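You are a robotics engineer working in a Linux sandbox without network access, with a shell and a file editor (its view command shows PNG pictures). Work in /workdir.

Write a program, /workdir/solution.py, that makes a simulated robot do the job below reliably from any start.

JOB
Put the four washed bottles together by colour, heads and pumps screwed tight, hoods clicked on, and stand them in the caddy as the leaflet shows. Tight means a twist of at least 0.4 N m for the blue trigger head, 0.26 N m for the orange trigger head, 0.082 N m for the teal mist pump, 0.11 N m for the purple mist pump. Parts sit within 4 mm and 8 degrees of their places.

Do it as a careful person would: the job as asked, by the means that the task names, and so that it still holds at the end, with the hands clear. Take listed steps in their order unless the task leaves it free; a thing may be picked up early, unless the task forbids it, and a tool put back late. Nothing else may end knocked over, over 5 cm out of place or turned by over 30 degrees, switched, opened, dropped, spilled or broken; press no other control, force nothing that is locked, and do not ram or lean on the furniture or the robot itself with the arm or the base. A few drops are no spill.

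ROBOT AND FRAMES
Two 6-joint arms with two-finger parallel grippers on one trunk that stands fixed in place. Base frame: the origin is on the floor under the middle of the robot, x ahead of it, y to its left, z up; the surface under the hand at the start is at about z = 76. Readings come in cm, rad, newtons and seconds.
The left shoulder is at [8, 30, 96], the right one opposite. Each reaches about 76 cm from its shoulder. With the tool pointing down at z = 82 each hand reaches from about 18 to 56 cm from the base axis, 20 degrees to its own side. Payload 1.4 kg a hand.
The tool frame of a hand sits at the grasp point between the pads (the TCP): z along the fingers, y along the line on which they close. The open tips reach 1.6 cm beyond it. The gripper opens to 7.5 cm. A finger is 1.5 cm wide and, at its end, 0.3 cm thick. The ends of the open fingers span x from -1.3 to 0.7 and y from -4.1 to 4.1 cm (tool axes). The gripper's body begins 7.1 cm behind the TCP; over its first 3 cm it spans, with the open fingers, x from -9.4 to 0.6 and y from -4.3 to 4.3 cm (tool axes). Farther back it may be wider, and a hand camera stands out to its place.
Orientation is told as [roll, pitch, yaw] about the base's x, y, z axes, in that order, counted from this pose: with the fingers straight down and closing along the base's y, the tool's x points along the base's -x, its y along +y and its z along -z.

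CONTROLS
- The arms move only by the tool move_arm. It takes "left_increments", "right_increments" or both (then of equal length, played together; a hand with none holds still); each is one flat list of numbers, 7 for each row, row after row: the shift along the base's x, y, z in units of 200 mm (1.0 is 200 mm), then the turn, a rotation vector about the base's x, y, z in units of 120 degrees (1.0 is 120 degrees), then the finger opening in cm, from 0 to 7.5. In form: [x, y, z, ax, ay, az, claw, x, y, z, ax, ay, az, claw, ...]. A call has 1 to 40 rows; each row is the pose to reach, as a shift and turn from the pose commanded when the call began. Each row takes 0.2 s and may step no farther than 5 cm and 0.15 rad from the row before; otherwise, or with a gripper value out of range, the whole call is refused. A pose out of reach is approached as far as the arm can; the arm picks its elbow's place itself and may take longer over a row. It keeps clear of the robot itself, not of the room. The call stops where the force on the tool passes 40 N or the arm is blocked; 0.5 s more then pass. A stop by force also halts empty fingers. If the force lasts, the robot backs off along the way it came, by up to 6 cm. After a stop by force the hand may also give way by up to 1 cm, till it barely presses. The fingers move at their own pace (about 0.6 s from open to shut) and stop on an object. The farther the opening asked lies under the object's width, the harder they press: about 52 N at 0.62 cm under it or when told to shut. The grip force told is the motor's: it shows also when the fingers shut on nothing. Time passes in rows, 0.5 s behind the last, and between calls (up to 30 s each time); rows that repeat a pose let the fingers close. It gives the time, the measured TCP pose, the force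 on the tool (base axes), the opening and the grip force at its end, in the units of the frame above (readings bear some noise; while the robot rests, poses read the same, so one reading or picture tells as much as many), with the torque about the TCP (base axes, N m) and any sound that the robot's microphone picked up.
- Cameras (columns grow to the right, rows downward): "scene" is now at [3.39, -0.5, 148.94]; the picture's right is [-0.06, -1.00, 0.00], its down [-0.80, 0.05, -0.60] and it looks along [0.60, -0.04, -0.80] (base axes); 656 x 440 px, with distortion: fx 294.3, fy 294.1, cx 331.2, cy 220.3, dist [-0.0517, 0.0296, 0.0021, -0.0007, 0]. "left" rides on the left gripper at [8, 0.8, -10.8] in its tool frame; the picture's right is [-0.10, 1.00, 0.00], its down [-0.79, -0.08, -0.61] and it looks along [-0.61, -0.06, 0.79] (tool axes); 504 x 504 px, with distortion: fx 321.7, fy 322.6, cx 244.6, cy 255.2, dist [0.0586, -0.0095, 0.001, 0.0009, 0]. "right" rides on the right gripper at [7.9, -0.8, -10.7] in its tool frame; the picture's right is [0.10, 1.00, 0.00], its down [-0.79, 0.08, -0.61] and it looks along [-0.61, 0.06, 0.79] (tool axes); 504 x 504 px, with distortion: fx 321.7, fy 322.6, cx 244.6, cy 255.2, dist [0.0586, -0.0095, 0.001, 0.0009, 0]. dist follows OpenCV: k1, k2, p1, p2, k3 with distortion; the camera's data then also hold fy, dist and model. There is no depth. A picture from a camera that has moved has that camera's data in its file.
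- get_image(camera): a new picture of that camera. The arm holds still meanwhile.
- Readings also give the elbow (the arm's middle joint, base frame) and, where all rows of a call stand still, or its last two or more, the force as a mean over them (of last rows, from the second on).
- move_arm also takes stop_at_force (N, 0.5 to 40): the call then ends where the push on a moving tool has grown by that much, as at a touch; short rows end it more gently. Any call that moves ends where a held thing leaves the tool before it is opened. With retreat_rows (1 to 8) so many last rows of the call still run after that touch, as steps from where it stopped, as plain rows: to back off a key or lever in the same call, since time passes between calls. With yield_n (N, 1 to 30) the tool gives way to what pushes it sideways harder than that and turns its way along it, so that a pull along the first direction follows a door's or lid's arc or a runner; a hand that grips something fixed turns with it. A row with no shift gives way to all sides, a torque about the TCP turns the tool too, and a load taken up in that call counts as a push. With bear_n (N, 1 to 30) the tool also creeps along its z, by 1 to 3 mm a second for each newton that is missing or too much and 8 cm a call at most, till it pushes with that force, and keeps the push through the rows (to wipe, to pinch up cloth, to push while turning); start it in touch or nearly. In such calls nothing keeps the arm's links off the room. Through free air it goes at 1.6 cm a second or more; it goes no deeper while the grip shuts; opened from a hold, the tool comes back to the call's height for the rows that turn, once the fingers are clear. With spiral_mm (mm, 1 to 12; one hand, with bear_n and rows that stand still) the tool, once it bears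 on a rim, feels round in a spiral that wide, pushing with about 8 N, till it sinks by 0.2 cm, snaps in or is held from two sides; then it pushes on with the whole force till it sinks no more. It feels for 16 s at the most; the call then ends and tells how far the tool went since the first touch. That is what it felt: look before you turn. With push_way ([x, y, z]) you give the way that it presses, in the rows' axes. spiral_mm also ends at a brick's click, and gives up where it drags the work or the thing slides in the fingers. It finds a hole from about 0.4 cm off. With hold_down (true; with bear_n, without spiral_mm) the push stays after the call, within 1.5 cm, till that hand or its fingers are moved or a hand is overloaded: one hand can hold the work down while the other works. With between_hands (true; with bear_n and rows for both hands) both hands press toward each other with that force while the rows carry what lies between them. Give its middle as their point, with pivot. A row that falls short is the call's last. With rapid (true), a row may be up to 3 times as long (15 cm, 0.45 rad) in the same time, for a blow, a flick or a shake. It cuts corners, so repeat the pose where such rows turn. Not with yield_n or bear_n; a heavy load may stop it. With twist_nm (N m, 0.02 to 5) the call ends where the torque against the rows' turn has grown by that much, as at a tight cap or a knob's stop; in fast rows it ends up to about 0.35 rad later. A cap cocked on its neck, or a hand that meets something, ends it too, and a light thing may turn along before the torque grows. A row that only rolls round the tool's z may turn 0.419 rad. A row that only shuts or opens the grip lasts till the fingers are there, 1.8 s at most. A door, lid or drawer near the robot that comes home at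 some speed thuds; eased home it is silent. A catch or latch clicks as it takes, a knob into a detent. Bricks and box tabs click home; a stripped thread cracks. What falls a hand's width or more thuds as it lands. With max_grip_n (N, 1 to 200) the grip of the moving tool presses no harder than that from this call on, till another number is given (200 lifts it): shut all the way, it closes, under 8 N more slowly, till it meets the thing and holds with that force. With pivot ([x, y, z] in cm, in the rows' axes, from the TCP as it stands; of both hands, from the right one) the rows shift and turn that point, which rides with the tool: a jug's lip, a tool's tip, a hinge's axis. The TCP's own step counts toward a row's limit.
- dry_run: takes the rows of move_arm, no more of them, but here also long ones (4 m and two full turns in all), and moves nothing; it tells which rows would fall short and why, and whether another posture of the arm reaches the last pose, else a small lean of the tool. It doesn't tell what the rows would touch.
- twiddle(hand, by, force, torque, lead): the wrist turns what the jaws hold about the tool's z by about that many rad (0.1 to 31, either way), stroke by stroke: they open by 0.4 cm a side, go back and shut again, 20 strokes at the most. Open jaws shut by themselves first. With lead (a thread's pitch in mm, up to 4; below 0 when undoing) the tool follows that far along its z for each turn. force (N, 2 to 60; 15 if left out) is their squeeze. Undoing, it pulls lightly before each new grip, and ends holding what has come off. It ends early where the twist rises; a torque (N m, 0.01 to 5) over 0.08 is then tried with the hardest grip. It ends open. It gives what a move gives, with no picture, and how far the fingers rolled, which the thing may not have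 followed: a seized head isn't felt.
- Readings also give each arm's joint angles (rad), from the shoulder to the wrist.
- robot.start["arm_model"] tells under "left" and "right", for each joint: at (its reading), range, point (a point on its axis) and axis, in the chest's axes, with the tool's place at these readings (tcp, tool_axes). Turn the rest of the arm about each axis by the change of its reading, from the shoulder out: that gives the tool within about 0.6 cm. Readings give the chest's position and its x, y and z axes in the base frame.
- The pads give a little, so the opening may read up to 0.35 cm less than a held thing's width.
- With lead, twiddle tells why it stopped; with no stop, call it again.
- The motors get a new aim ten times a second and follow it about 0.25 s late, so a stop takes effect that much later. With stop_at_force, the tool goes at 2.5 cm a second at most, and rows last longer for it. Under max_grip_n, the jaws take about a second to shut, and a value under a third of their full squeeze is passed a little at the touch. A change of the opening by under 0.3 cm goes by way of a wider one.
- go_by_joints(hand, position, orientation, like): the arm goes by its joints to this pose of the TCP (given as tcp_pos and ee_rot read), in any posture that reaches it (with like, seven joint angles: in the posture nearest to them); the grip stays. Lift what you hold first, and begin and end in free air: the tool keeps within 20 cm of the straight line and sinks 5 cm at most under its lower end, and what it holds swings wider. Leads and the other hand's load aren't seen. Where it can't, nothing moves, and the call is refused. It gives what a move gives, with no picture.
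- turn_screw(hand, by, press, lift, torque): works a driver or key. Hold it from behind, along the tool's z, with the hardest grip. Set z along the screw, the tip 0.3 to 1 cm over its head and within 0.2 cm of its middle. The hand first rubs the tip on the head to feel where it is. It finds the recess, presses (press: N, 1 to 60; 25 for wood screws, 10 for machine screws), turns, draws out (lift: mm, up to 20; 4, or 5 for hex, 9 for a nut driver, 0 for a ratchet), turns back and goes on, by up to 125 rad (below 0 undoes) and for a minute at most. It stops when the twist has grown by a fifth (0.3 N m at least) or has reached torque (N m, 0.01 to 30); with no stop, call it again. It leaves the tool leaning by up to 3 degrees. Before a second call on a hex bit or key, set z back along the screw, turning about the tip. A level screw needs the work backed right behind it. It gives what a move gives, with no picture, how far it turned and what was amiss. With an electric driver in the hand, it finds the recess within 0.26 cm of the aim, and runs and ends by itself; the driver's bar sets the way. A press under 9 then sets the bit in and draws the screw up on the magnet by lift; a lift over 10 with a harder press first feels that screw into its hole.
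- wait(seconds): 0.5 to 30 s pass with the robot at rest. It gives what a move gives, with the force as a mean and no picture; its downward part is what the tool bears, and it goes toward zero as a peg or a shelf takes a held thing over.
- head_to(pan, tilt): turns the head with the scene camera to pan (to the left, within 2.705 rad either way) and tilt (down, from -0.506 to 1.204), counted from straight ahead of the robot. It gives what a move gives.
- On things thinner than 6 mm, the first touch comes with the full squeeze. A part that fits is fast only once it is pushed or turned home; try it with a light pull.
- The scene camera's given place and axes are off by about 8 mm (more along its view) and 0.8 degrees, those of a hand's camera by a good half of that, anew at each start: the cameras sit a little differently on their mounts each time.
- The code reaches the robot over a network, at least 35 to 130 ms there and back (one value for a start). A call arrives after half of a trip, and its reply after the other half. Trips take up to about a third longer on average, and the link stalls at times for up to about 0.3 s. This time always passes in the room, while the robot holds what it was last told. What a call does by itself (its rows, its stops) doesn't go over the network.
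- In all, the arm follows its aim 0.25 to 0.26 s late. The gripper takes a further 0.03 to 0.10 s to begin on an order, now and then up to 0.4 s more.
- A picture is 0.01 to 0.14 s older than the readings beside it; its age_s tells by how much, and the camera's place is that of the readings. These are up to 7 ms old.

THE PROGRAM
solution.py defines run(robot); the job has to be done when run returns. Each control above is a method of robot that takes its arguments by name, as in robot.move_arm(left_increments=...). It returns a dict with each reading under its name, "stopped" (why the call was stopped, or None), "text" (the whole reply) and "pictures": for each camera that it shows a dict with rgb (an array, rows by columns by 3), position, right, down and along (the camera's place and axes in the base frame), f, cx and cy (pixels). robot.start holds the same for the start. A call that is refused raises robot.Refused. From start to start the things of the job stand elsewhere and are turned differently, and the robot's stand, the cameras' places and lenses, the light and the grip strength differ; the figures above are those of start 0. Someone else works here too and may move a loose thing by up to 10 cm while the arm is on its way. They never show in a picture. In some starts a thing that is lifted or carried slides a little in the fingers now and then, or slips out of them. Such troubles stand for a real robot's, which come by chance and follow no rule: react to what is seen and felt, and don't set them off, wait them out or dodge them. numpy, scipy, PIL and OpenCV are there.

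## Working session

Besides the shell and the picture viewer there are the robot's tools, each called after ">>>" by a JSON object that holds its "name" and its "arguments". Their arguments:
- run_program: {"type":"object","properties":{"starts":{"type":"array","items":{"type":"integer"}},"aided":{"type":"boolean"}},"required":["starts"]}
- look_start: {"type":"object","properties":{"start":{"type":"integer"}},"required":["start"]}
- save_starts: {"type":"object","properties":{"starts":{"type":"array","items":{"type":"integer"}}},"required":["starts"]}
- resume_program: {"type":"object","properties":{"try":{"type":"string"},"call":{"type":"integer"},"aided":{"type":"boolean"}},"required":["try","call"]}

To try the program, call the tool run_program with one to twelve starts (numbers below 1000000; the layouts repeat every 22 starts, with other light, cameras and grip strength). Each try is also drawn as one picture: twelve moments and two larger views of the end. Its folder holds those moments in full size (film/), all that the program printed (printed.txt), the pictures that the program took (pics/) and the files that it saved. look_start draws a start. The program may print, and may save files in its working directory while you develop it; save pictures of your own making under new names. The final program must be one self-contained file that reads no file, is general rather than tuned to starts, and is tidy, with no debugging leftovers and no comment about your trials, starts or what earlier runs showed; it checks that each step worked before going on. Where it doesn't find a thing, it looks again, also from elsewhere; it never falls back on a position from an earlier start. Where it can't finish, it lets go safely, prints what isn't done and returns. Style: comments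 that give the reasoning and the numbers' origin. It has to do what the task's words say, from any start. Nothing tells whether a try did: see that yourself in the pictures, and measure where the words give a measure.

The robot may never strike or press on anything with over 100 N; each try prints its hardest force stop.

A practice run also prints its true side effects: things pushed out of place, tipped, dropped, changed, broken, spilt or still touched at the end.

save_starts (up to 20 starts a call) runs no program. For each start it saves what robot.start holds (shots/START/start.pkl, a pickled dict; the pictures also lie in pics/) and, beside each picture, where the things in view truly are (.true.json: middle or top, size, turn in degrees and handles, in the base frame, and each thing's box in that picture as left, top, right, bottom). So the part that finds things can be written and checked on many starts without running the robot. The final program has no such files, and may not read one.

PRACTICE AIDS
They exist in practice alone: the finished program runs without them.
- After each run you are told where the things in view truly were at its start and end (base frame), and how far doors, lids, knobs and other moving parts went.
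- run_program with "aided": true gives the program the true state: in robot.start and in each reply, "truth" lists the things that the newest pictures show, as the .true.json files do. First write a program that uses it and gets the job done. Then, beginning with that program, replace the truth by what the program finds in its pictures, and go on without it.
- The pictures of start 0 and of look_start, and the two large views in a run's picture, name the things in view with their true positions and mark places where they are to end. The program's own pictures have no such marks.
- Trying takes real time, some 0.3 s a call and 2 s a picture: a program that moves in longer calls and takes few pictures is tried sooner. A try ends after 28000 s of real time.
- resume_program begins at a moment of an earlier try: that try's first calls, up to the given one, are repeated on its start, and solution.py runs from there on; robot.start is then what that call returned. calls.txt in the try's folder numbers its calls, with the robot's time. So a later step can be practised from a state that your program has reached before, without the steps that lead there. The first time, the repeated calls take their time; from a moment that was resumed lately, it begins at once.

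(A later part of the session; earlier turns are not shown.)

```bash
cd /workdir; cat src/a_geom.py src/b_arm.py
```

```text
import copy
import heapq
import itertools
import re
from functools import cached_property, lru_cache

import cv2
import numpy as np
from scipy.spatial import ConvexHull, KDTree
from scipy.spatial.transform import Rotation

cv2.setNumThreads(1)
RNG = np.random.default_rng(0)
DEG = np.pi / 180
UP = np.array([0.0, 0.0, 1.0])
norm = np.linalg.norm


class Failed(Exception):
    """A step did not work; the caller looks again and tries anew."""


# ---------------------------------------------------------------------------------------------
# Poses are 4 x 4 matrices in cm. Most helpers also take stacks of them.
# ---------------------------------------------------------------------------------------------

def unit(v):
    v = np.asarray(v, float)
    return v / np.maximum(norm(v, axis=-1, keepdims=True), 1e-9)


def rot(vector):
    vector = np.asarray(vector, float)
    return Rotation.from_rotvec(vector.reshape(-1, 3)).as_matrix().reshape(vector.shape + (3,))


def rotvec(R):
    return Rotation.from_matrix(R.reshape(-1, 3, 3)).as_rotvec().reshape(R.shape[:-1])


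def pose(p=(0, 0, 0), R=np.eye(3)):
    p, R = np.asarray(p, float), np.asarray(R, float)
    T = np.zeros(np.broadcast_shapes(p.shape[:-1], R.shape[:-2]) + (4, 4))
    T[..., :3, :3], T[..., :3, 3], T[..., 3, 3] = R, p, 1
    return T


def spin(axis, angle):
    """The pose that turns by angle about coordinate axis 0, 1 or 2."""
    angle = np.asarray(angle, float)
    T = np.zeros(angle.shape + (4, 4))
    i, j = (axis + 1) % 3, (axis + 2) % 3
    T[..., axis, axis] = T[..., 3, 3] = 1
    T[..., i, i] = T[..., j, j] = np.cos(angle)
    T[..., j, i], T[..., i, j] = np.sin(angle), -np.sin(angle)
    return T


def inv(T):
    R = np.swapaxes(T[..., :3, :3], -1, -2)
    return pose(-(R @ T[..., :3, 3:])[..., 0], R)


def carry(T, points):
    """Points of a body at pose T, in the frame that T is given in."""
    return points @ np.swapaxes(T[..., :3, :3], -1, -2) + T[..., None, :3, 3]


def at(T, point):
    return (T[..., :3, :3] @ np.asarray(point, float)[..., None])[..., 0] + T[..., :3, 3]


def shifted(T, by):
    return pose(by) @ T


def nudged(T, step, pivot):
    """T after a shift step[:3] and a turn step[3:] about pivot, both in the outer frame's axes."""
    R = rot(step[..., 3:])
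    return pose(pivot + step[..., :3] - (R @ pivot[..., None])[..., 0], R) @ T


def step_between(A, B, pivot):
    """The step with which nudged() takes A to B."""
    D = B @ inv(A)
    return np.concatenate([at(D, pivot) - pivot, rotvec(D[..., :3, :3])], -1)


def blend(A, B, parts):
    """Poses on the straight way from A to B."""
    pivot = A[:3, 3]
    return nudged(A, np.outer(parts, step_between(A, B, pivot)), pivot)


def swing(a, b):
    """The shortest rotation that takes direction a to b."""
    axis = np.cross(a, b)
    return rot(unit(axis) * np.arctan2(norm(axis, axis=-1), np.sum(a * b, -1))[..., None])


def angle(a, b):
    return np.arccos(np.clip(np.sum(unit(a) * unit(b), -1), -1, 1))


def wrap(a):
    return (a + np.pi) % (2 * np.pi) - np.pi


def spread(shift, turn):
    """Covariance of a step from its standard deviations in cm and degrees."""
    return np.diag(np.r_[np.ones(3) * shift, np.ones(3) * turn * DEG] ** 2)


# ---------------------------------------------------------------------------------------------
# Shapes are unions of convex solids. The same model serves for collision tests, for what hides
# what, and for the outlines that are matched with the pictures.
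# ---------------------------------------------------------------------------------------------

def box(xs, ys, zs):
    return np.stack(np.meshgrid(xs, ys, zs, indexing='ij'), -1).reshape(-1, 3).astype(float)


def ring(radius, z, centre=(0, 0), sides=20):
    a = np.arange(sides) * 2 * np.pi / sides
    return np.c_[centre[0] + radius * np.cos(a), centre[1] + radius * np.sin(a), np.full(sides, z)]


def lathe(profile, centre=(0, 0), sides=20):
    return np.vstack([ring(r, z, centre, sides) for r, z in profile])


def slab(outline, half_width):
    """An (x, z) outline drawn out to both sides along y."""
    return np.array([(x, y, z) for x, z in outline for y in (-half_width, half_width)], float)


def plate(xs, ys, zs, corner):
    """A box with rounded upright corners."""
    centres = itertools.product((xs[0] + corner, xs[1] - corner), (ys[0] + corner, ys[1] - corner))
    return np.vstack([ring(corner, z, c, 12) for c in centres for z in zs])


class Solid:
    def __init__(self, points, paint=''):
        hull = ConvexHull(points)
        self.paint, self.corners = paint, points[hull.vertices]
        self.low, self.high = points.min(0), points.max(0)
        self.planes = np.unique(hull.equations.round(4) + 0.0, axis=0)
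        self.triangles, normals = points[hull.simplices], hull.equations[:, :3]
        self.edges = []  # both ends, then the normals of both faces
        for face, others in enumerate(hull.neighbors):
            for k, other in enumerate(others):
                if face < other and normals[face] @ normals[other] < 0.9999:
                    ends = np.delete(self.triangles[face], k, 0)
                    self.edges.append([*ends, normals[face], normals[other]])

    def gap(self, points):
        """Distance to the solid, below zero inside. Off a corner it errs on the near side."""
        outside = norm(np.maximum(np.maximum(self.low - points, points - self.high), 0), axis=1)
        faces = (points @ self.planes[:, :3].T + self.planes[:, 3]).max(1)
        return np.where(faces > 0, np.maximum(faces, outside), faces)

    def entry(self, eye, rays, grow):
        """The multiple of each ray at which it enters the solid, or infinity."""
        found = np.full(len(rays), np.inf)
        middle = (self.low + self.high) / 2 - eye
        radius = norm(self.high - self.low) / 2 + abs(grow)
        near = np.flatnonzero(middle @ middle - (unit(rays) @ middle) ** 2 < radius ** 2)
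        slope = rays[near] @ self.planes[:, :3].T
        slope[slope == 0] = 1e-9
        t = (grow - self.planes[:, :3] @ eye - self.planes[:, 3]) / slope
        enter = np.where(slope < 0, t, -np.inf).max(1)
        leave = np.where(slope > 0, t, np.inf).min(1)
        found[near] = np.where((enter < leave) & (enter > 0), enter, np.inf)
        return found

    def skin(self, spacing):
        """Points about evenly spread over the surface, corners first."""
        dense = [self.corners]
        for a, b, c in self.triangles:
            n = int(2 * max(norm(b - a), norm(c - a), norm(c - b)) / spacing) + 2
            u, v = np.mgrid[0:1:n * 1j, 0:1:n * 1j].reshape(2, -1, 1)
            dense.append((a + u * (b - a) + v * (c - a))[(u + v)[:, 0] < 1.001])
        dense = np.vstack(dense)
        return dense[np.sort(np.unique(np.round(dense / spacing), axis=0, return_index=True)[1])]


class Shape:
    def __init__(self, solids, marks=()):
        """marks are closed lines on an upward face, such as a hole's rim."""
        self.solids = solids
        edges, paints = [], []
        for solid in filter(lambda s: s.paint, solids):
            # Where two solids of one paint butt, nothing shows.
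            a, b, n1, n2 = np.array(solid.edges).transpose(1, 0, 2)
            shown = np.ones(len(a), bool)
            for other in solids:
                if other is not solid and other.paint == solid.paint:
                    for way in (1, -1):
                        shown &= other.gap((a + b) / 2 + 0.03 * way * unit(n1 - n2)) > -0.005
            edges += list(itertools.compress(solid.edges, shown))
            paints += [solid.paint] * shown.sum()
        for line in marks:
            edges += [[a, b, UP, UP] for a, b in zip(line, np.roll(line, 1, 0))]
            paints += ['mark'] * len(line)
        self.edges, self.paints = np.array(edges).reshape(-1, 4, 3), np.array(paints)
        bend = np.sum(self.edges[:, 2] * self.edges[:, 3], 1)
        self.sharp = (bend < np.cos(55 * DEG)) | (self.paints == 'mark')
        self.corners = np.vstack([s.corners for s in solids])
        self.low, self.high = self.corners.min(0), self.corners.max(0)
        bulk = np.vstack([s.corners for s in solids if s.paint != 'tube'])
        self.centre = (bulk.min(0) + bulk.max(0)) / 2 * UP

    def gap(self, T, points, reach=3.0):
        """Distance of each point from the shape at pose T, capped at reach."""
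        found = np.full(len(points), float(reach))
        outer = carry(T, self.corners)
        near = np.flatnonzero(within(points, outer.min(0) - reach, outer.max(0) + reach))
        local = carry(inv(T), points[near])
        for solid in self.solids if len(near) else ():
            inside = within(local, solid.low - reach, solid.high + reach)
            found[near[inside]] = np.minimum(found[near[inside]], solid.gap(local[inside]))
        return found

    def entry(self, T, eye, rays, grow=0.0):
        eye, rays = at(inv(T), eye), rays @ T[:3, :3]
        return np.min([s.entry(eye, rays, grow) for s in self.solids], 0)

    def outline(self, eye, step):
        """Points on the silhouette and the creases that face eye, step rad apart as it sees them,
        with their edge's direction, the way out of the solid and the paint inside the edge."""
        a, b, n1, n2 = self.edges.transpose(1, 0, 2)
        faces1, faces2 = np.sum(n1 * (eye - a), 1) > 0, np.sum(n2 * (eye - a), 1) > 0
        rim = faces1 != faces2
        span = np.where(rim | (self.sharp & faces1), angle(a - eye, b - eye), 0)
        ends = np.cumsum(span)
        stops = np.arange(step / 2, ends[-1], step)
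        i = np.searchsorted(ends, stops)
        part = 1 - (ends[i] - stops) / span[i]
        far_a, far_b = norm(a[i] - eye, axis=1), norm(b[i] - eye, axis=1)
        part = (part * far_a / (part * far_a + (1 - part) * far_b))[:, None]
        return (a[i] + part * (b[i] - a[i]), unit(b[i] - a[i]), n1[i] + n2[i],
                np.where(rim[i], self.paints[i], 'crease'))

    @lru_cache(None)
    def skin(self, spacing):
        return np.vstack([s.skin(spacing) for s in self.solids])


def within(points, low, high):
    inside = (points[:, 2] > low[2]) & (points[:, 2] < high[2])
    for k in (0, 1):
        inside &= (points[:, k] > low[k]) & (points[:, k] < high[k])
    return inside


# ---------------------------------------------------------------------------------------------
# Arm kinematics. Lengths and joint ranges are those of robot.start["arm_model"]; the joint that
# cannot move is left out. A yaw joint carries three parallel pitch joints, then a side bend and
# a roll whose axes meet in the wrist point, so the inverse has a closed form.
# ---------------------------------------------------------------------------------------------

SIDE = {'left': 1, 'right': -1}
OTHER = {'left': 'right', 'right': 'left'}
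JOINT_LOW = np.array([-2.583, -1.536, 0.035, -1.536, 0.035, -2.059])
JOINT_HIGH = np.array([3.019, 2.059, 3.054, 1.536, 3.107, 2.059])
UPPER_ARM, FOREARM, FOREARM_KINK, WRIST_LINK = 26.4, 25.22, 0.2402, 7.39
WRIST = np.array([-4.37, 0, -16.66])  # the wrist point in the tool frame
TOOL_DOWN = np.diag([-1.0, 1, -1, 1])


def chain(hand, q):
    """Shoulder, elbow, last pitch joint and wrist point, and the tool's pose."""
    q, s = np.moveaxis(np.asarray(q, float), -1, 0), SIDE[hand]
    azimuth, pitch = -s * q[0], q[1] + q[2] + q[3]

    def link(length, a):
        return length * np.stack([np.sin(a) * np.cos(azimuth), np.sin(a) * np.sin(azimuth), np.cos(a)], -1)
    links = [link(2, np.pi / 2 + 0 * pitch) + [6, 30 * s, 96], link(UPPER_ARM, q[1]),
             link(FOREARM, q[1] + q[2] - FOREARM_KINK), link(WRIST_LINK, pitch)]
    joints = np.cumsum(np.stack(links, -2), -2)
    T = spin(2, azimuth) @ spin(1, pitch - np.pi) @ spin(0, s * (q[4] - np.pi / 2)) @ spin(2, s * q[5]) @ TOOL_DOWN
    T[..., :3, 3] = joints[..., 3, :] - T[..., :3, :3] @ WRIST
    return joints, T


def forward(hand, q):
    return chain(hand, q)[1]


def inverse(hand, T):
    """Joint angles for a tool pose. Out of reach, the elbow comes out beyond its range."""
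    s = SIDE[hand]
    x, y, h = np.moveaxis(at(T, WRIST) - [6, 30 * s, 96], -1, 0)
    azimuth = np.arctan2(y, x)
    local = spin(2, -azimuth) @ T
    pitch = np.arctan2(local[..., 0, 2], local[..., 2, 2]) % (2 * np.pi)
    bend = np.arcsin(np.clip(local[..., 1, 2], -1, 1))
    rest = spin(0, -bend) @ spin(1, np.pi - pitch) @ local @ TOOL_DOWN
    r, h = np.hypot(x, y) - 2 - WRIST_LINK * np.sin(pitch), h - WRIST_LINK * np.cos(pitch)
    fold = (r * r + h * h - UPPER_ARM ** 2 - FOREARM ** 2) / (2 * UPPER_ARM * FOREARM)
    elbow = np.arccos(np.clip(fold, -1, 1))
    shoulder = np.arctan2(r, h) - np.arctan2(FOREARM * np.sin(elbow), UPPER_ARM + FOREARM * np.cos(elbow))
    elbow = np.where(fold < 1, elbow + FOREARM_KINK, -fold)
    return np.stack([-s * azimuth, shoulder, elbow, pitch - shoulder - elbow, np.pi / 2 + s * bend,
                     s * np.arctan2(rest[..., 1, 0], rest[..., 0, 0])], -1)


def leeway(q):
    """How far, in rad, a posture is from a joint's end, a straight elbow or the wrist's dead point."""
    ends = np.minimum(q - JOINT_LOW, JOINT_HIGH - q).min(-1)
    return np.minimum(ends, np.minimum((q[..., 2] - FOREARM_KINK - 0.1) * 0.6, 1.4 - abs(q[..., 4] - np.pi / 2)))
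```

```bash
cd /workdir; cat src/c_models.py src/d_view.py
```

```text
# ---------------------------------------------------------------------------------------------
# The robot's own shape, in the tool frame, as measured in pictures and by touch.
# ---------------------------------------------------------------------------------------------

FINGERTIP = 1.4  # how far the fingers reach beyond the TCP


def finger(side):
    """One finger with its inner face at y = 0. A section is z, then the spans in x and y. The first
    three are as the cameras show it; by touch, its root is bulkier."""
    sections = [box(xs, np.multiply(ys, side), [z]) for z, xs, ys in (
        (FINGERTIP, (-0.60, 0.68), (-0.03, 0.22)), (-1.42, (-2.94, 0.80), (0.05, 0.63)),
        (-5.07, (-5.96, 0.82), (0.16, 2.13)), (-3.2, (-4.45, 0.75), (0.3, 1.3)),
        (-5.5, (-9.0, 0.75), (0.3, 2.3)), (-8.5, (-9.4, 0.75), (0.3, 2.4)))]
    shape = Shape([Solid(np.vstack(sections[0:2]), 'dark'), Solid(np.vstack(sections[1:3]), 'dark'),
                   Solid(np.vstack(sections[3:]))])
    shape.sharp[:] = False  # black on black: only the silhouette shows
    return shape


FINGERS = {side: finger(side) for side in (1, -1)}
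PALM = Shape([Solid(box((-9.4, 0.85), (-4.3, 4.3), (-9.3, -5.5))),
              Solid(lathe([(3.0, -20), (3.0, -9)], WRIST[:2], 12))])
MOUNT = {hand: pose([7.96, 0.79 * s, -10.73]) @ spin(2, 0.0997 * s) @ spin(1, -0.6575) @ spin(2, np.pi / 2)
         for hand, s in SIDE.items()}
CAMERA_BODY = {hand: Shape([Solid(carry(MOUNT[hand], box((-1.4, 1.4), (-1.4, 1.4), (-1.7, 0.6)))),
                            Solid(box((-2, 7.5), (-1.2, 1.2), (-11.7, -10.3)))]) for hand in SIDE}


def fingers(T, opening):
    return [(shape, T @ pose([0, side * opening / 2, 0])) for side, shape in FINGERS.items()]


# ---------------------------------------------------------------------------------------------
# The furniture of the job, in the kit frame: the origin lies on the floor under the caddy's
# middle. Mat, racks, leaflet and tray keep their places round the caddy. Sizes are measured
# from pictures, to about half a millimetre.
# ---------------------------------------------------------------------------------------------

BENCH_TOP, MAT_TOP, CADDY_FLOOR, CADDY_TOP = 76.0, 76.6, 77.4, 80.2
MAT_X, MAT_Y = (-17, 13), (-38, 38)
BENCH_X, BENCH_Y = (-20.5, 51), (-78, 62)
# The leaflet's order from left to right, with each hole's y and radius.
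HOLES = {'blue': (10.2, 2.9), 'teal': (2.8, 2.0), 'purple': (-2.8, 1.7), 'orange': (-10.2, 2.65)}


def rack(xs, ys, top):
    legs = [Solid(box(xs, (y - 0.2, y + 0.2), (MAT_TOP, top - 0.4)), 'leg') for y in (ys[0] + 0.45, ys[1] - 0.45)]
    return Shape([Solid(plate(xs, ys, (top - 0.4, top), 0.4), 'grey')] + legs)


CADDY = Shape([Solid(plate((-4.12, 4.12), (-14, 14), (CADDY_TOP - 0.05, CADDY_TOP), 0.8), 'white'),
               Solid(box((-4.0, 4.0), (-13.7, 13.7), (MAT_TOP, CADDY_TOP - 0.05)))],
              [ring(radius, CADDY_TOP, (0, y), 32) for y, radius in HOLES.values()])
PUMP_RACK = rack((-6.2, -1.8), (-30, -17), 84.4)
HEAD_RACK = rack((4.3, 8.7), (-36, -16), 86.6)
MAT = Shape([Solid(box(MAT_X, MAT_Y, (MAT_TOP - 0.05, MAT_TOP)), 'mat')])
LEAFLET = Shape([Solid(slab([(14.3, 76.7), (29.3, 102.7), (29.35, 102.65), (14.35, 76.65)], 21.1) - [0, 15, 0], 'white'),
                 Solid(slab([(14.5, 76), (29.3, 102), (33.7, 76)], 20.8) - [0, 15, 0])])
TRAY_POSE = pose([21.7, -54.3, 0]) @ spin(2, 3 * DEG)
TRAY_RIM = Shape([Solid(plate((-12.15, 12.15), (-16.7, 16.7), (77.92, 77.97), 2.3), 'tray')])
TRAY = Shape([Solid(box(xs, ys, (BENCH_TOP, top))) for xs, ys, top in (
    ((-12.1, -11.2), (-16.5, 16.5), 78), ((11.2, 12.1), (-16.5, 16.5), 78), ((-12, 12), (-16.7, -15.7), 78),
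    ((-12, 12), (15.7, 16.7), 78), ((-12, 12), (-16.5, 16.5), 76.3))]
             + [Solid(box((10.5 * i, 11.6 * i), (15.0 * j, 16.1 * j), (BENCH_TOP, 78))) for i in (-1, 1) for j in (-1, 1)])
BENCH = Shape([Solid(box(BENCH_X, BENCH_Y, (BENCH_TOP - 0.05, BENCH_TOP)), 'bench')])
HOME = np.eye(4)
FURNITURE = [(shape, HOME) for shape in (CADDY, PUMP_RACK, HEAD_RACK, LEAFLET)]
LANDMARKS = FURNITURE + [(MAT, HOME), (BENCH, HOME), (TRAY_RIM, TRAY_POSE)]
# Sponge, basin, funnel, soap, beaker and brush as generous drums, then the wall and the side table.
CLUTTER = [(Shape([Solid(lathe([(radius, BENCH_TOP), (radius, BENCH_TOP + height)], (x, y), 10))]), HOME)
           for x, y, radius, height in ((20.5, 53, 6.3, 3.5), (43, 47, 14, 11), (36, 11, 4.5, 10),
                                        (46, 21.5, 4.5, 17), (47, -56, 4.5, 11), (46, -69, 6, 5))]
CLUTTER += [(Shape([Solid(box(*spans))]), HOME) for spans in (((51, 70), (-99, 99), (70, 170)),
                                                              ((-20, 20), (62, 99), (70, 88)))]
FIXTURES = FURNITURE + CLUTTER + [(TRAY, TRAY_POSE)]


def ground(points, border=0.0):
    """Height of the mat or the bench under points."""
    x, y = points[..., 0], points[..., 1]
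    on_mat = (x > MAT_X[0] - border) & (x < MAT_X[1] + border) & (abs(y) < MAT_Y[1] + border)
    return np.where(on_mat, MAT_TOP, BENCH_TOP)


def in_caddy(T):
    return CADDY.gap(HOME, T[None, :3, 3] + 0.5 * UP)[0] < 0


# ---------------------------------------------------------------------------------------------
# The parts. Each has its z along its axis, from a bottle's bottom or the lower rim of a collar
# or hood; a trigger head's nozzle points along its x.
# ---------------------------------------------------------------------------------------------

# Profile as (radius, z), then the neck's radius and the height of its lip.
BODIES = {
    'blue': ([(2.3, 0), (2.82, 0.5), (2.82, 4.9), (2.73, 6.5), (2.19, 8.3), (1.43, 10.3)], 1.21, 11.75),
    'orange': ([(2.03, 0), (2.56, 0.5), (2.56, 4.9), (2.46, 6.5), (2.08, 8.3), (1.39, 10.25)], 1.21, 11.75),
    'teal': ([(1.53, 0), (1.91, 0.4), (1.91, 6.1), (1.76, 6.6), (1.3, 7.1), (0.8, 7.5)], 0.74, 8.85),
    'purple': ([(1.23, 0), (1.62, 0.4), (1.62, 6.05), (1.56, 6.6), (1.23, 7.1), (0.8, 7.5)], 0.74, 8.85)}
CLOSURE = {'teal': 'pump', 'purple': 'pump', 'blue': 'head', 'orange': 'head'}
TUBE = {'pump': 6.8, 'head': 9.1}
SEAT = {'pump': 7.72, 'head': 10.25}  # a tight collar's lower rim above the bottle's bottom
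LOOSE = {'pump': 8.1, 'head': 10.9}  # the same before the thread takes
STARTED = {'pump': 7.92, 'head': 10.65}  # and after half a turn
HOOD_SEAT = SEAT['pump'] + 1.42
# Handles run along a part's axis; only a nozzle runs along the z of this frame.
NOZZLE = pose(4.68 * UP) @ spin(1, np.pi / 2) @ spin(2, np.pi / 2)
MAKESHIFT = ('tube', 'nozzle')  # handles that are good for getting a part out, but not for fitting it


def pieces(kind, colour):
    """A part's solids as (points, paint), and its handles as (what, lowest z, highest z, width)."""
    if kind == 'body':
        profile, neck, lip = BODIES[colour]
        return ([(lathe(profile), colour), (lathe([(neck, profile[-1][1]), (neck, lip)]), colour)],
                [('body', 0.6, 6.3, 2 * profile[1][0]), ('neck', profile[-1][1] + 0.1, lip, 2 * neck)])
    if kind == 'hood':
        return [(lathe([(1.09, 0), (1.09, 2.33)]), colour)], [('hood', 0, 2.33, 2.18)]
    if kind == 'pump':
        return ([(lathe([(1.17, 0), (1.17, 1.32), (1.05, 1.44)]), colour),
                 (lathe([(0.9, 1.44), (0.9, 1.76), (0.57, 1.93)]), 'white'),
                 (lathe([(0.57, 1.93), (0.57, 3.2)], sides=12), 'white'),
                 (lathe([(0.15, -TUBE[kind]), (0.15, 0)], sides=8), 'tube')],
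                [('collar', 0, 1.35, 2.34)])
    shroud = [(-3.26, 3.75), (-3.23, 4.21), (-1.21, 5.16), (3.55, 5.16), (3.55, 4.12), (0.5, 3.56), (-1.5, 3.5)]
    knee = [(2.99, 2.1), (2.45, 2.0)]
    return ([(lathe([(1.66, 0), (1.66, 1.57), (1.51, 1.72)]), colour),
             (lathe([(1.06, 1.72), (0.95, 3.12)], sides=14), 'white'), (slab(shroud, 0.88), 'white'),
             (box((3.55, 4.5), (-0.61, 0.61), (4.22, 5.14)), colour),
             (slab([(2.21, 3.8), (3.1, 3.8)] + knee, 0.5), colour),
             (slab(knee + [(3.06, 0.99), (4.05, 0.23), (4.27, 0.45)], 0.5), colour),
             (lathe([(0.2, -TUBE[kind]), (0.2, 0)], sides=8), 'tube')],
            [('collar', 0, 1.6, 3.32), ('shroud', 3.6, 5.16, 1.76), ('tube', -TUBE[kind], -0.5, 0.4),
             ('nozzle', 3.4, 4.5, 1.0)])


@lru_cache(None)
def model(colour, kinds, tight):
    """The shape of one part, or of a bottle with further parts on it, with its handles."""
    solids, handles, marks = [], [], []
    for k, kind in enumerate(kinds):
        z = (SEAT if tight else STARTED).get(kind, HOOD_SEAT) if k else 0
        own, grips = pieces(kind, colour)
        hidden = (('tube',) if k else ()) + (('white',) if 'hood' in kinds else ())
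        solids += [Solid(points + z * UP, paint) for points, paint in own if paint not in hidden]
        handles += [(what, low + z, high + z, width) for what, low, high, width in grips
                    if len(kinds) == 1 or what in ('body', 'collar', 'shroud')]
    if kinds == ('body',):
        marks = [ring(BODIES[colour][1] - 0.06, BODIES[colour][2])]
    shape = Shape(solids, marks)
    shape.handles, shape.round = handles, 'head' not in kinds
    return shape


# ---------------------------------------------------------------------------------------------
# Pictures, and fitting a shape's outline to them
# ---------------------------------------------------------------------------------------------

def camera_pose(picture):
    u, _, v = np.linalg.svd(np.c_[picture['right'], picture['down'], picture['along']])
    return pose(picture['position'], u @ v)


def sample(image, uv):
    """Bilinear values of an image at a 2-D array of pixel places."""
    return cv2.remap(image, uv.astype(np.float32), None, cv2.INTER_LINEAR, borderMode=cv2.BORDER_REPLICATE)


def lookup(image, uv):
    """Nearest values of an image at any array of pixel places; the border counts for all beyond."""
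    u = np.clip(uv[..., 0] + 0.5, 0, image.shape[1] - 1).astype(np.int32)
    v = np.clip(uv[..., 1] + 0.5, 0, image.shape[0] - 1).astype(np.int32)
    return image[v, u]


def chroma(rgb):
    """Red against green, blue against both, and brightness; as logarithms, so shade hardly tells."""
    r, g, b = np.moveaxis(np.log(rgb + 12), -1, 0)
    return np.stack([r - g, b - (r + g) / 2, (r + g + b) / 3], -1)


def ramp(x, low, high):
    return np.clip((x - low) / (high - low), 0, 1)


# The mat is the reference against each camera's colour cast; white lies this far from it. Round
# white, each colour has its hue and the saturation at which it parts from tray, rack and mat.
WHITE = np.float32([-0.12, 0.19, 0])
PALE = ('white', 'tube', 'grey', 'tray')
HUES = {'teal': (158, 0.2), 'blue': (113, 0.28), 'purple': (66, 0.18), 'orange': (-50, 0.45)}


class View:
    """An undistorted picture with its camera's pose."""

    def __init__(self, picture, camera):
        self.pose, self.f = camera, picture['f']
        self.centre = np.array([picture['cx'], picture['cy']])
        lens = np.array([[self.f, 0, picture['cx']], [0, picture['fy'], picture['cy']], [0, 0, 1]])
        ideal = lens.copy()
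        ideal[1, 1] = self.f
        self.size = np.array(picture['rgb'].shape[1::-1])
        maps = cv2.initUndistortRectifyMap(lens, np.array(picture['dist'], float), None, ideal,
                                           tuple(self.size), cv2.CV_32FC1)
        self.rgb = cv2.remap(np.float32(picture['rgb']), *maps, cv2.INTER_LINEAR, borderMode=cv2.BORDER_REPLICATE)
        # Logarithms make an edge equally strong in light and in shade. Colour counts more than
        # brightness, since shadows change only the latter.
        r, g, b = cv2.split(np.log(cv2.GaussianBlur(self.rgb, (0, 0), 0.7) + 30))
        self.tones = cv2.merge([(r + g + b) / 3, 1.3 * (r - g), 1.3 * (b - (r + g) / 2)])
        # A patch of pure black is no part of the room, and its border is no edge.
        self.lit = cv2.erode(np.uint8(cv2.blur(self.rgb.max(2), (9, 9)) > 2.5), np.ones((21, 21))) > 0
        self.robot, self.cache = [], {}  # robot: (shape, pose in the camera's frame) of what it saw of itself

    def project(self, points):
        local = carry(inv(self.pose), points)
        depth = np.maximum(local[..., 2], 1e-3)
        return local[..., :2] / depth[..., None] * self.f + self.centre, depth

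    def rays(self, uv):
        return np.c_[(uv - self.centre) / self.f, np.ones(len(uv))] @ self.pose[:3, :3].T

    def shows(self, points, blockers, border=4):
        """Which points lie in the picture with nothing in front of them."""
        uv, depth = self.project(points)
        seen = (depth > 2) & (uv > border).all(1) & (uv < self.size - border).all(1) & lookup(self.lit, uv)
        eye = self.pose[:3, 3]
        for shape, T, grow in blockers + [(s, self.pose @ T, grow) for s, T, grow in self.robot]:
            i = np.flatnonzero(seen)
            seen[i] = shape.entry(T, eye, points[i] - eye, grow) > 1
        return seen

    def find_mat(self, blockers, otherwise):
        """The mat's chroma in this picture, if enough of it shows."""
        points = box(np.arange(-16, 13, 1.5), np.arange(-37, 38, 1.5), [MAT_TOP])
        points = points[self.shows(points, blockers)]
        self.mat = np.median(chroma(lookup(self.rgb, self.project(points)[0])), 0) if len(points) > 60 else otherwise
        return self.mat

    @cached_property
    def tints(self):
        return np.float32(chroma(cv2.GaussianBlur(self.rgb, (0, 0), 0.8)) - self.mat - WHITE)

    def paint(self, colour):
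        """How surely each pixel has that colour, from 0 to 1."""
        if colour not in self.cache:
            (x, y, light), (hue, least) = cv2.split(self.tints), HUES[colour]
            self.cache[colour] = (ramp(abs(wrap(np.arctan2(y, x) - hue * DEG)), 30 * DEG, 17 * DEG)
                                  * ramp(np.hypot(x, y), least - 0.06, least + 0.06) * ramp(light, -1.7, -1.4))
        return self.cache[colour]

    def edge_field(self, blur):
        """Thinned edges as complex numbers of twice their normal's angle, blurred. Matched with an
        outline's direction it is about 1 on an edge and averages out in print and other clutter."""
        if 'edges' not in self.cache:
            gx, gy = (cv2.Sobel(self.tones, cv2.CV_32F, *d, scale=1 / 8) for d in ((1, 0), (0, 1)))
            field = np.dstack([(gx * gx - gy * gy).sum(2), 2 * (gx * gy).sum(2)])
            power = cv2.magnitude(field[..., 0], field[..., 1]) + 1e-9
            strength = np.sqrt(power)
            ridge = np.clip((strength - 0.75 * cv2.blur(strength, (7, 7))) / (strength + 0.02), 0, 1)
            self.cache['edges'] = field * (ridge / power)[..., None]
        if blur not in self.cache:
            field = cv2.GaussianBlur(self.cache['edges'], (0, 0), blur) * (1.6 * blur)
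            field /= np.maximum(1, cv2.magnitude(field[..., 0], field[..., 1]))[..., None]
            field[[0, -1]] = field[:, [0, -1]] = 0
            self.cache[blur] = field[..., 0] + 1j * field[..., 1]
        return self.cache[blur]


class Trace:
    """The visible outline of some shapes in one view, and how it moves when they take a step."""

    def __init__(self, view, parts, pivot, blockers, pixels):
        self.view, eye, found = view, view.pose[:3, 3], []
        for shape, T in parts:
            points, along, out, paints = shape.outline(at(inv(T), eye), pixels / view.f)
            found.append((carry(T, points), along @ T[:3, :3].T, out @ T[:3, :3].T, paints))
        points, along, out, paints = map(np.concatenate, zip(*found))
        seen = view.shows(points, [(s, T, -0.03) for s, T in parts] + blockers)
        self.share = seen.mean() if len(seen) else 0
        self.points, self.along, out, self.paints = points[seen], along[seen], out[seen], paints[seen]
        self.uv, depth = view.project(self.points)
        R = view.pose[:3, :3].T
        lens = (view.f * R[:2] - (self.uv - view.centre)[:, :, None] * R[2]) / depth[:, None, None]
        self.motion = np.concatenate([lens, np.cross((self.points - pivot)[:, None], lens)], 2)
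        normal = unit((lens @ self.along[..., None])[:, ::-1, 0] * [1, -1])
        self.normal = normal * np.where(np.sum(normal * (lens @ out[..., None])[..., 0], 1) < 0, -1, 1)[:, None]
        self.slope = (self.normal[:, None] @ self.motion)[:, 0]

    def firm(self, shapes):
        """Which points have unlike paints on their two sides, so that an edge has to show there."""
        found, rays = self.paints != 'crease', self.view.rays(self.uv + 3 * self.normal)
        for shape, T in shapes:
            eye = at(inv(T), self.view.pose[:3, 3])
            for solid in shape.solids:
                i = np.flatnonzero(found & np.isin(self.paints, PALE if solid.paint in PALE else solid.paint))
                if len(i):
                    found[i] = solid.entry(eye, rays[i] @ T[:3, :3], 0) == np.inf
        return found

    def match(self, steps, blur):
        """Summed edge support for each of many trial steps."""
        uv = self.uv + (steps @ self.motion.reshape(-1, 6).T).reshape(len(steps), -1, 2)
        way = (self.normal[:, 0] - 1j * self.normal[:, 1]).astype(np.complex64) ** 2
        return (lookup(self.view.edge_field(blur), uv) @ way).real

    def profiles(self, reach):
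        """Edge likelihood along each point's normal, in half pixels."""
        offsets = np.arange(-reach - 0.5, reach + 0.6, 0.5)
        uv = self.uv[:, None] + offsets[:, None] * self.normal[:, None]
        aside = 1.2 * self.normal[:, None, ::-1] * [1, -1]
        tones = sum(sample(self.view.tones, uv + k * aside) for k in (-1, 0, 1)) / 3
        change = norm(tones[:, 2:] - tones[:, :-2], axis=2)
        crest = (change / cv2.dilate(change, np.ones((1, 9))).clip(1e-6)) ** 4
        return offsets[1:-1], crest * change ** 2 / (change ** 2 + 0.03 ** 2)


class Fit:
    """Moves parts (shapes with poses) as one body till their outline lies on the views' edges.

    cover is the covariance of the first guess, as a step about pivot. A wide one starts with a
    random search on blurred edges; the last stages settle to a fraction of a pixel. The results
    are move (the rigid correction), weight (its inverse covariance from the pictures alone),
    count (outline points in view) and support (the share of them that found an edge, of those
    where one has to show).
    """

    def __init__(self, views, parts, pivot, cover, blockers=(), pixels=5):
        self.views, self.parts, self.pivot, self.pixels = views, parts, pivot, pixels
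        self.blockers, self.prior = list(blockers), np.linalg.inv(cover)
        self.move, self.weight, self.count, self.support = np.eye(4), np.zeros((6, 6)), 0, 0.0
        if self.trace():
            self.search(cover)
        for widths in ((3, 2, 1.5), (1.5, 1, 0.8, 0.8)):
            if self.trace():
                self.settle(widths)
        if self.count > 10:
            shapes = [(s, self.move @ T) for s, T in parts] + [b[:2] for b in self.blockers] + [(TRAY_RIM, TRAY_POSE)]
            firm = np.concatenate([t.firm(shapes) for t in self.traces])
            self.support = np.average(self.found, weights=0.1 + firm)

    def trace(self):
        self.step = step_between(np.eye(4), self.move, self.pivot)
        self.here = at(self.move, self.pivot)
        parts = [(shape, self.move @ T) for shape, T in self.parts]
        self.traces = [Trace(v, parts, self.here, self.blockers, self.pixels) for v in self.views]
        self.traces = [t for t in self.traces if len(t.uv) > 5]
        self.count = sum(len(t.uv) for t in self.traces)
        return self.count > 10

    def search(self, cover):
        slope = np.vstack([t.slope for t in self.traces])
        mean = np.zeros(6)
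        for _ in range(8):
            pixels = np.sqrt(np.mean(np.sum(slope @ cover * slope, 1)))
            if pixels < 1.3:
                break
            blur = 8 if pixels > 16 else 4 if pixels > 6 else 2
            steps = mean + RNG.normal(size=(400, 6)) @ np.linalg.cholesky(cover).T
            steps[0] = mean
            # Neighbouring points err together, so the whole outline counts as 150 witnesses at most.
            score = sum(t.match(steps, blur) for t in self.traces) * min(1, 150 / self.count)
            best = steps[np.argsort(0.5 * np.sum(steps @ self.prior * steps, 1) - score)[:20]]
            mean, cover = (best[0] + best[:8].mean(0)) / 2, 0.6 * np.cov(best.T) + 0.15 * cover
        self.move = nudged(self.move, mean, self.here)

    def settle(self, widths):
        offsets, likely = zip(*(t.profiles(2.5 * widths[0] + 1) for t in self.traces))
        offsets, likely = offsets[0], np.vstack(likely)
        slope, step = np.vstack([t.slope for t in self.traces]), np.zeros(6)
        for width in np.repeat(widths, 2):
            pull = likely * np.exp(-0.5 * ((offsets - (slope @ step)[:, None]) / width) ** 2)
            total = pull.sum(1) + 1e-9
            trust = (total / (total + 0.6)) ** 2 * min(1, 150 / self.count) / width ** 2
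            self.weight = slope.T * trust @ slope
            step = np.linalg.solve(self.weight + self.prior,
                                   slope.T @ (trust * (pull @ offsets) / total) - self.prior @ self.step)
        self.found = total > 0.7
        self.move = nudged(self.move, step, self.here)
```

```bash
cd /workdir; cat src/e_calib.py src/f_cell.py
```

```text
# ---------------------------------------------------------------------------------------------
# Where a hand truly is. The readings are off by degrees, mostly as if each joint's zero were
# wrong, so a Kalman filter learns those offsets from every picture that shows the furniture.
# ---------------------------------------------------------------------------------------------

class Calibration:
    """The state: joint offsets, a step of the arm's foot, a step of the tool, and the joints'
    play, which is forgotten as they move on. The spreads are those seen over many postures."""

    PLAY = 0.13 * DEG

    def __init__(self, hand, base):
        self.hand, self.base, self.mount = hand, base, MOUNT[hand]
        self.state, self.last = np.zeros(24), np.zeros(6)
        self.cover = np.diag(np.r_[[1.4 * DEG] * 4, [2 * DEG] * 2, [1.1] * 3, [0.5 * DEG] * 3,
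                                   [0.06] * 3, [0.25 * DEG] * 3, [self.PLAY] * 6] ** 2)
        # Whatever the offsets, the fingertips are read nearly right in the middle of the workspace.
        q = inverse(hand, pose([40, 25 * SIDE[hand], 88]) @ TOOL_DOWN)
        self.learn(q, self.tool(q), np.linalg.inv(spread([0.9, 0.9, 0.6], 30)), self.tool(q)[:3, 3])

    def frames(self, state):
        return nudged(self.base, state[6:12], at(self.base, [40, 15 * SIDE[self.hand], 90])), \
            nudged(HOME, state[12:18], np.zeros(3)), state[:6] + state[18:]

    def tool(self, q, state=None):
        foot, tip, offsets = self.frames(self.state if state is None else state)
        return foot @ forward(self.hand, q + offsets) @ tip

    def body(self, q):
        """The places of the joints and the tool's pose, for one posture or many."""
        foot, tip, offsets = self.frames(self.state)
        joints, T = chain(self.hand, q + offsets)
        return carry(foot, joints), foot @ T @ tip

    def posture(self, T):
        """The joint readings at which the tool truly is at T."""
        foot, tip, offsets = self.frames(self.state)
        return inverse(self.hand, inv(foot) @ T @ inv(tip)) - offsets

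    def moved_to(self, q):
        keep = np.r_[np.ones(18), np.exp(-abs(q - self.last) / 0.15)]
        self.state, self.last = self.state * keep, q
        self.cover = self.cover * np.outer(keep, keep) + np.diag((1 - keep ** 2) * self.PLAY ** 2)

    def slope(self, q, pivot):
        T = self.tool(q)
        trials = np.array([self.tool(q, self.state + 1e-4 * e) for e in np.eye(24)])
        return step_between(T, trials, pivot).T / 1e-4

    def doubt(self, q, pivot):
        """Covariance of the tool's pose, as a step about pivot."""
        slope = self.slope(q, pivot)
        return slope @ self.cover @ slope.T

    def learn(self, q, T, weight, pivot):
        slope = self.slope(q, pivot)
        gain = self.cover @ slope.T @ np.linalg.inv(weight @ slope @ self.cover @ slope.T + np.eye(6)) @ weight
        self.state = self.state + gain @ step_between(self.tool(q), T, pivot)
        self.cover = self.cover - gain @ slope @ self.cover
        self.cover = (self.cover + self.cover.T) / 2


# ---------------------------------------------------------------------------------------------
# The robot and what is known of the things round it
# ---------------------------------------------------------------------------------------------

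FULL_OPEN = 7.5
SHUT = 0.1  # empty fingers read 0.0, and 0.23 on a tube
PARKED = np.array([-0.9, -0.2, 1.7, 1.0, 1.57, 0.0])  # raised and swung aside, off the scene camera's view
# The plate that carries the arms, with the margin that the robot keeps from it, both shoulders
# and the camera mast, in the base frame.
PLATE = (17.4, 86.2)  # its front and its top
TRUNK = Shape([Solid(box((-12, PLATE[0]), (-45, 45), (70, PLATE[1])))]
              + [Solid(lathe([(radius, 70), (radius, top)], centre, 10))
                 for centre, radius, top in (((6, 30), 7, 101), ((6, -30), 7, 101), ((-3, 0), 7, 160))])
# The finger racks fill the foot of a hand camera's picture from side to side.
FINGER_RACKS = Shape([Solid(box((-9, 1), (-12, 12), (-9, -6.3)))])


class Thing:
    """A loose part. A bottle's kinds grow as further parts go on it."""

    def __init__(self, colour, kind):
        self.colour, self.kinds = colour, (kind,)
        self.pose = None
        self.missing, self.inspected, self.stationed = True, False, False
        self.tight = self.clicked = False

    def __str__(self):
        return f"{self.colour} {'bottle' if len(self.kinds) > 1 else self.kinds[0]}"

    @property
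    def shape(self):
        return model(self.colour, self.kinds, self.tight)

    @property
    def middle(self):
        return at(self.pose, self.shape.centre)

    @property
    def standing(self):
        return self.pose[2, 2] > 0.99

    @property
    def round(self):
        return self.shape.round


class Arm(Calibration):
    def __init__(self, hand, base):
        super().__init__(hand, base)
        self.claw = FULL_OPEN  # the opening last asked for
        self.held = self.grip = None  # the thing in the fingers and its pose in the tool frame
        self.pick = None  # the grasp that the fingers are in or about to take
        self.snagged = False  # a thing has slid off its grasp, but is still caught in the fingers
        self.refuge = None  # while the hand is among things: a pose that it can go straight back to

    def read(self, reply):
        def value(name):
            return np.array(reply[f'{self.hand}_{name}'], float)
        self.reading = pose(value('tcp_pos'), Rotation.from_euler('xyz', value('ee_rot')).as_matrix()) @ TOOL_DOWN
        self.q = np.delete(value('joint angles'), 2)
        self.opening = float(value('opening'))
        self.force, self.torque = value('ft_force'), value('torque')
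        self.moved_to(self.q)
        self.locate()

    def locate(self):
        self.pose = self.tool(self.q)
        if self.held:
            self.held.pose = self.pose @ self.grip

    @property
    def parked(self):
        return abs(self.q - PARKED).max() < 0.1

    def shapes(self, q=None, opening=None):
        """The arm as an obstacle."""
        joints, T = self.body(self.q if q is None else q)
        motor = joints[3] + np.outer([3.5, 9], self.motor_way(joints))
        links = [(joints[0], joints[1], 4.5), (joints[1], joints[2], 4), (joints[2], joints[3], 3.8), (*motor, 3.8)]
        found = [(rod(round(norm(b - a)), radius), pose(a, swing(UP, unit(b - a)))) for a, b, radius in links]
        return found + fingers(T, self.opening if opening is None else opening) + [(PALM, T), (CAMERA_BODY[self.hand], T)]

    def motor_way(self, joints):
        """The side bend's motor stands off the wrist point along that joint's axis."""
        across = unit(np.cross(joints[..., 1, :] - joints[..., 0, :], joints[..., 2, :] - joints[..., 1, :]))
        return np.cross(unit(joints[..., 3, :] - joints[..., 2, :]), across)


@lru_cache(None)
def rod(length, radius):
    return Shape([Solid(lathe([(radius, -1), (radius, length + 1)], sides=8))])


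class Cell:
    """Moves the arms, takes pictures, and keeps the poses of arms and things in the kit frame."""

    def __init__(self, robot):
        self.robot = robot
        self.things = [Thing(colour, kind) for colour, closure in CLOSURE.items()
                       for kind in ('body', closure, 'hood')[:3 if closure == 'pump' else 2]]
        self.mats = dict.fromkeys(('scene', *SIDE), np.float32([0.16, -0.29, 4.3]))  # each camera's last view of the mat
        self.wary = False  # something is lost, and may stand anywhere
        self.arms = {hand: Arm(hand, HOME) for hand in SIDE}
        self.read(robot.start)

    def read(self, reply):
        self.reply = reply
        for arm in self.arms.values():
            arm.read(reply)
        self.listen(reply)
        for arm in self.arms.values():
            if arm.held and arm.opening < max(SHUT, arm.pick.width - 0.6):
                thing, arm.held, arm.snagged = arm.held, None, arm.opening > SHUT
                thing.missing = True
                raise Failed(f'the {thing} slipped in the fingers')

    def listen(self, reply):
        """A hood snaps as it takes, and pops if it comes loose again."""
        misters = [t for t in self.things if 'pump' in t.kinds[1:] and t.pose is not None]
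        for sound in re.findall('snap|pop', reply['text'].partition('heard:')[2]) if misters else ():
            nearest = min(misters, key=lambda t: min(norm(t.middle - arm.pose[:3, 3]) for arm in self.arms.values()))
            nearest.clicked = sound == 'snap'

    def note(self, *what):  # DEV
        pass  # DEV

    def other(self, arm):
        return self.arms[OTHER[arm.hand]]

    def free_arms(self):
        return [arm for arm in self.arms.values() if not arm.held]

    def holder(self, thing):
        return next((arm for arm in self.arms.values() if arm.held is thing), None)

    def part(self, colour, kind):
        """That part, or None once it is on its bottle."""
        return next((t for t in self.things if (t.colour, t.kinds[0]) == (colour, kind)), None)

    @property
    def base(self):
        return self.arms['left'].base

    def loose(self, *without):
        return [(t.shape, t.pose) for t in self.things if t.pose is not None and t not in without]

    def move(self, arm, steps, **options):
        """One call of move_arm; each of the steps is a shift in cm and a turn in rad."""
        rows = np.c_[np.array(steps) / np.repeat([20, 120 * DEG], 3), np.full(len(steps), arm.claw)]
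        try:
            reply = self.robot.move_arm(**{f'{arm.hand}_increments': rows.ravel().tolist()}, **options)
        except self.robot.Refused as reason:
            raise Failed(f'the robot refused a move: {reason}')
        self.read(reply)

    def play(self, arm, postures, **options):
        """Runs through postures, one a row. Returns why the robot stopped, or None."""
        last, poses = arm.reading, forward(arm.hand, postures)
        while len(poses):
            # A call ends before half a turn, where its rotation vectors would flip.
            steps = step_between(last, poses[:40], last[:3, 3])
            count = int(np.argmax(np.r_[norm(steps[:, 3:], axis=1) > 2.9, True]))
            self.move(arm, steps[:count], **options)
            if self.reply['stopped'] or 'out of reach' in self.reply['text']:
                return self.reply['stopped'] or 'out of reach'
            last, poses = poses[count - 1], poses[count:]

    def follow(self, arm, path, speed=1.0, **options):
        """Follows a dense path of postures. At speed 1 a row goes 3.5 cm or 0.12 rad, well inside
        the rows' limits; the first and last rows are shorter, so as not to fling what is held."""
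        path = np.vstack([arm.q, path])
        T = forward(arm.hand, path)
        turns = norm(rotvec(T[1:, :3, :3] @ np.swapaxes(T[:-1, :3, :3], 1, 2)), axis=1)
        effort = np.max([norm(np.diff(T[:, :3, 3], axis=0), axis=1) / 3.5, turns / 0.12,
                         abs(np.diff(path, axis=0)).max(1) / 0.16], 0)
        effort = np.r_[0, np.cumsum(effort + 1e-9)] / speed
        steps = np.r_[0.5, np.ones(max(0, int(np.ceil(effort[-1])) - 1)), 0.5]
        stops = np.cumsum(steps) / steps.sum() * effort[-1]
        return self.play(arm, np.transpose([np.interp(stops, effort, joint) for joint in path.T]), **options)

    def line(self, arm, T, speed=0.35, partly=False, **options):
        """Moves the tool straight to T or, if partly will do, as far as it reaches."""
        path = arm.posture(blend(arm.pose, T, np.linspace(0, 1, 25)[1:]))
        count = np.argmax(np.r_[leeway(path) < min(0, leeway(arm.q)) - 0.02, True])
        if count < len(path) and not partly:
            raise Failed(f'the {arm.hand} arm cannot go straight there')
        return self.follow(arm, path[:count], speed, **options) if count else None

    def settle(self, arm, T, tolerance=0.1, point=(0, 0, 0)):
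        """The soft joints stop short; rows count from the last command, so asking for the rest
        helps. A joint that breaks loose tends to overshoot, hence not all of the rest. What counts
        is the place of a point given in the tool frame. It does not insist against a force."""
        for part in (0.9, 0.7, 0.7, 0.7):
            pivot = at(arm.pose, point)
            error = step_between(arm.pose, T, pivot)
            if norm(error[:3]) < tolerance and norm(error[3:]) < 0.8 * DEG or norm(arm.force) > 15:
                break
            self.line(arm, nudged(arm.pose, part * error, pivot), partly=True)

    def jaws(self, arm, opening, force=200):
        arm.claw = float(np.clip(opening, 0, FULL_OPEN))
        self.move(arm, [[0] * 6], max_grip_n=force)

    def picture(self, camera):
        reply = self.robot.get_image(camera=camera)
        self.listen(reply)
        return reply['pictures'][camera]

    def hand_view(self, arm):
        """A picture from a hand. The furniture in it tells where that hand truly is."""
        view = View(self.picture(arm.hand), arm.pose @ arm.mount)
        tool = inv(arm.mount)
        view.robot = [(s, T, 0.12) for s, T in fingers(tool, arm.opening) + [(FINGER_RACKS, tool)]]
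        blockers = [(s, T, 0.2) for s, T in self.loose() + self.other(arm).shapes()]
        pivot = arm.pose[:3, 3]
        doubt = 1.5 * arm.doubt(arm.q, pivot)
        tries = 4 if np.trace(doubt[:3, :3]) > 0.3 else 1
        fit = max((Fit([view], LANDMARKS, pivot, doubt, blockers) for _ in range(tries)), key=lambda f: f.support)
        self.note('text', f'kit {arm.hand[0]} n{fit.count} sup{fit.support:.2f}', fit.step * [1, 1, 1, 57, 57, 57], 'doubt', np.sqrt(np.diag(doubt / 1.5)) * [1, 1, 1, 57, 57, 57])
        if fit.support > 0.6 and fit.count > 50:
            arm.learn(arm.q, inv(fit.move) @ arm.pose, fit.weight / 2, pivot)
            arm.locate()
        view.pose = arm.pose @ arm.mount
        self.dress(view, [self.other(arm)])
        self.mats[arm.hand] = view.find_mat([(s, T, 0.3) for s, T in FURNITURE + self.loose()], self.mats[arm.hand])
        return view

    def dress(self, view, arms):
        """Notes which parts of the robot stand in a view's way."""
        view.robot += [(s, inv(view.pose) @ T, 0.3) for arm in arms for s, T in arm.shapes()]

    def scene_view(self):
        picture = self.picture('scene')
        view = View(picture, self.base @ camera_pose(picture))
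        self.dress(view, self.arms.values())
        blockers = [(s, T, 0.2) for s, T in self.loose()]
        fit = max((Fit([view], LANDMARKS, view.pose[:3, 3], spread(0.8, 0.8), blockers) for _ in range(2)),
                  key=lambda f: f.support)
        if fit.support > 0.6:
            view.pose = inv(fit.move) @ view.pose
        self.mats['scene'] = view.find_mat([(s, T, 0.3) for s, T in FURNITURE + self.loose()], self.mats['scene'])
        return view

    def find_kit(self):
        """Finds the caddy and its surroundings anywhere in front of the robot, and so the robot's
        place in the kit frame. The bench is level, which leaves x, y and the turn."""
        picture = self.picture('scene')
        view = View(picture, camera_pose(picture))
        self.dress(view, self.arms.values())
        best = None
        for x, y in itertools.product((42, 49, 56), (-19, -12, -5, 2, 9)):
            kit = pose([x, y, 0])
            for cover in (spread([3, 3, 0.6], [0.6, 0.6, 2]), spread(0.6, 0.6)):
                fit = Fit([view], [(s, kit @ T) for s, T in LANDMARKS], at(kit, 78 * UP), cover)
                kit = fit.move @ kit
            if best is None or fit.support > best[0]:
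                best = fit.support, kit
        if best[0] < 0.7:
            return False
        camera = inv(best[1]) @ view.pose
        turn = spin(2, rotvec(best[1][:3, :3].T)[2])
        base = shifted(turn, (camera[:3, 3] - at(turn, view.pose[:3, 3])) * [1, 1, 0])
        self.arms = {hand: Arm(hand, base) for hand in SIDE}
        self.read(self.reply)
        return True

    def find_fingers(self, arm):
        """A hand camera sits up to a centimetre from its nominal place; the open fingers show how."""
        view = View(self.picture(arm.hand), MOUNT[arm.hand])
        roots = [(Shape([Solid(box((-9.4, 1.5), (-9, 9), (-9, -5)))]), HOME, 0)]
        fit = max((Fit([view], fingers(HOME, arm.opening), view.pose[:3, 3], spread(0.45, 0.4), roots, 3)
                   for _ in range(4)), key=lambda f: f.support)
        arm.mount = inv(fit.move) @ view.pose
        return fit.support > 0.85
```

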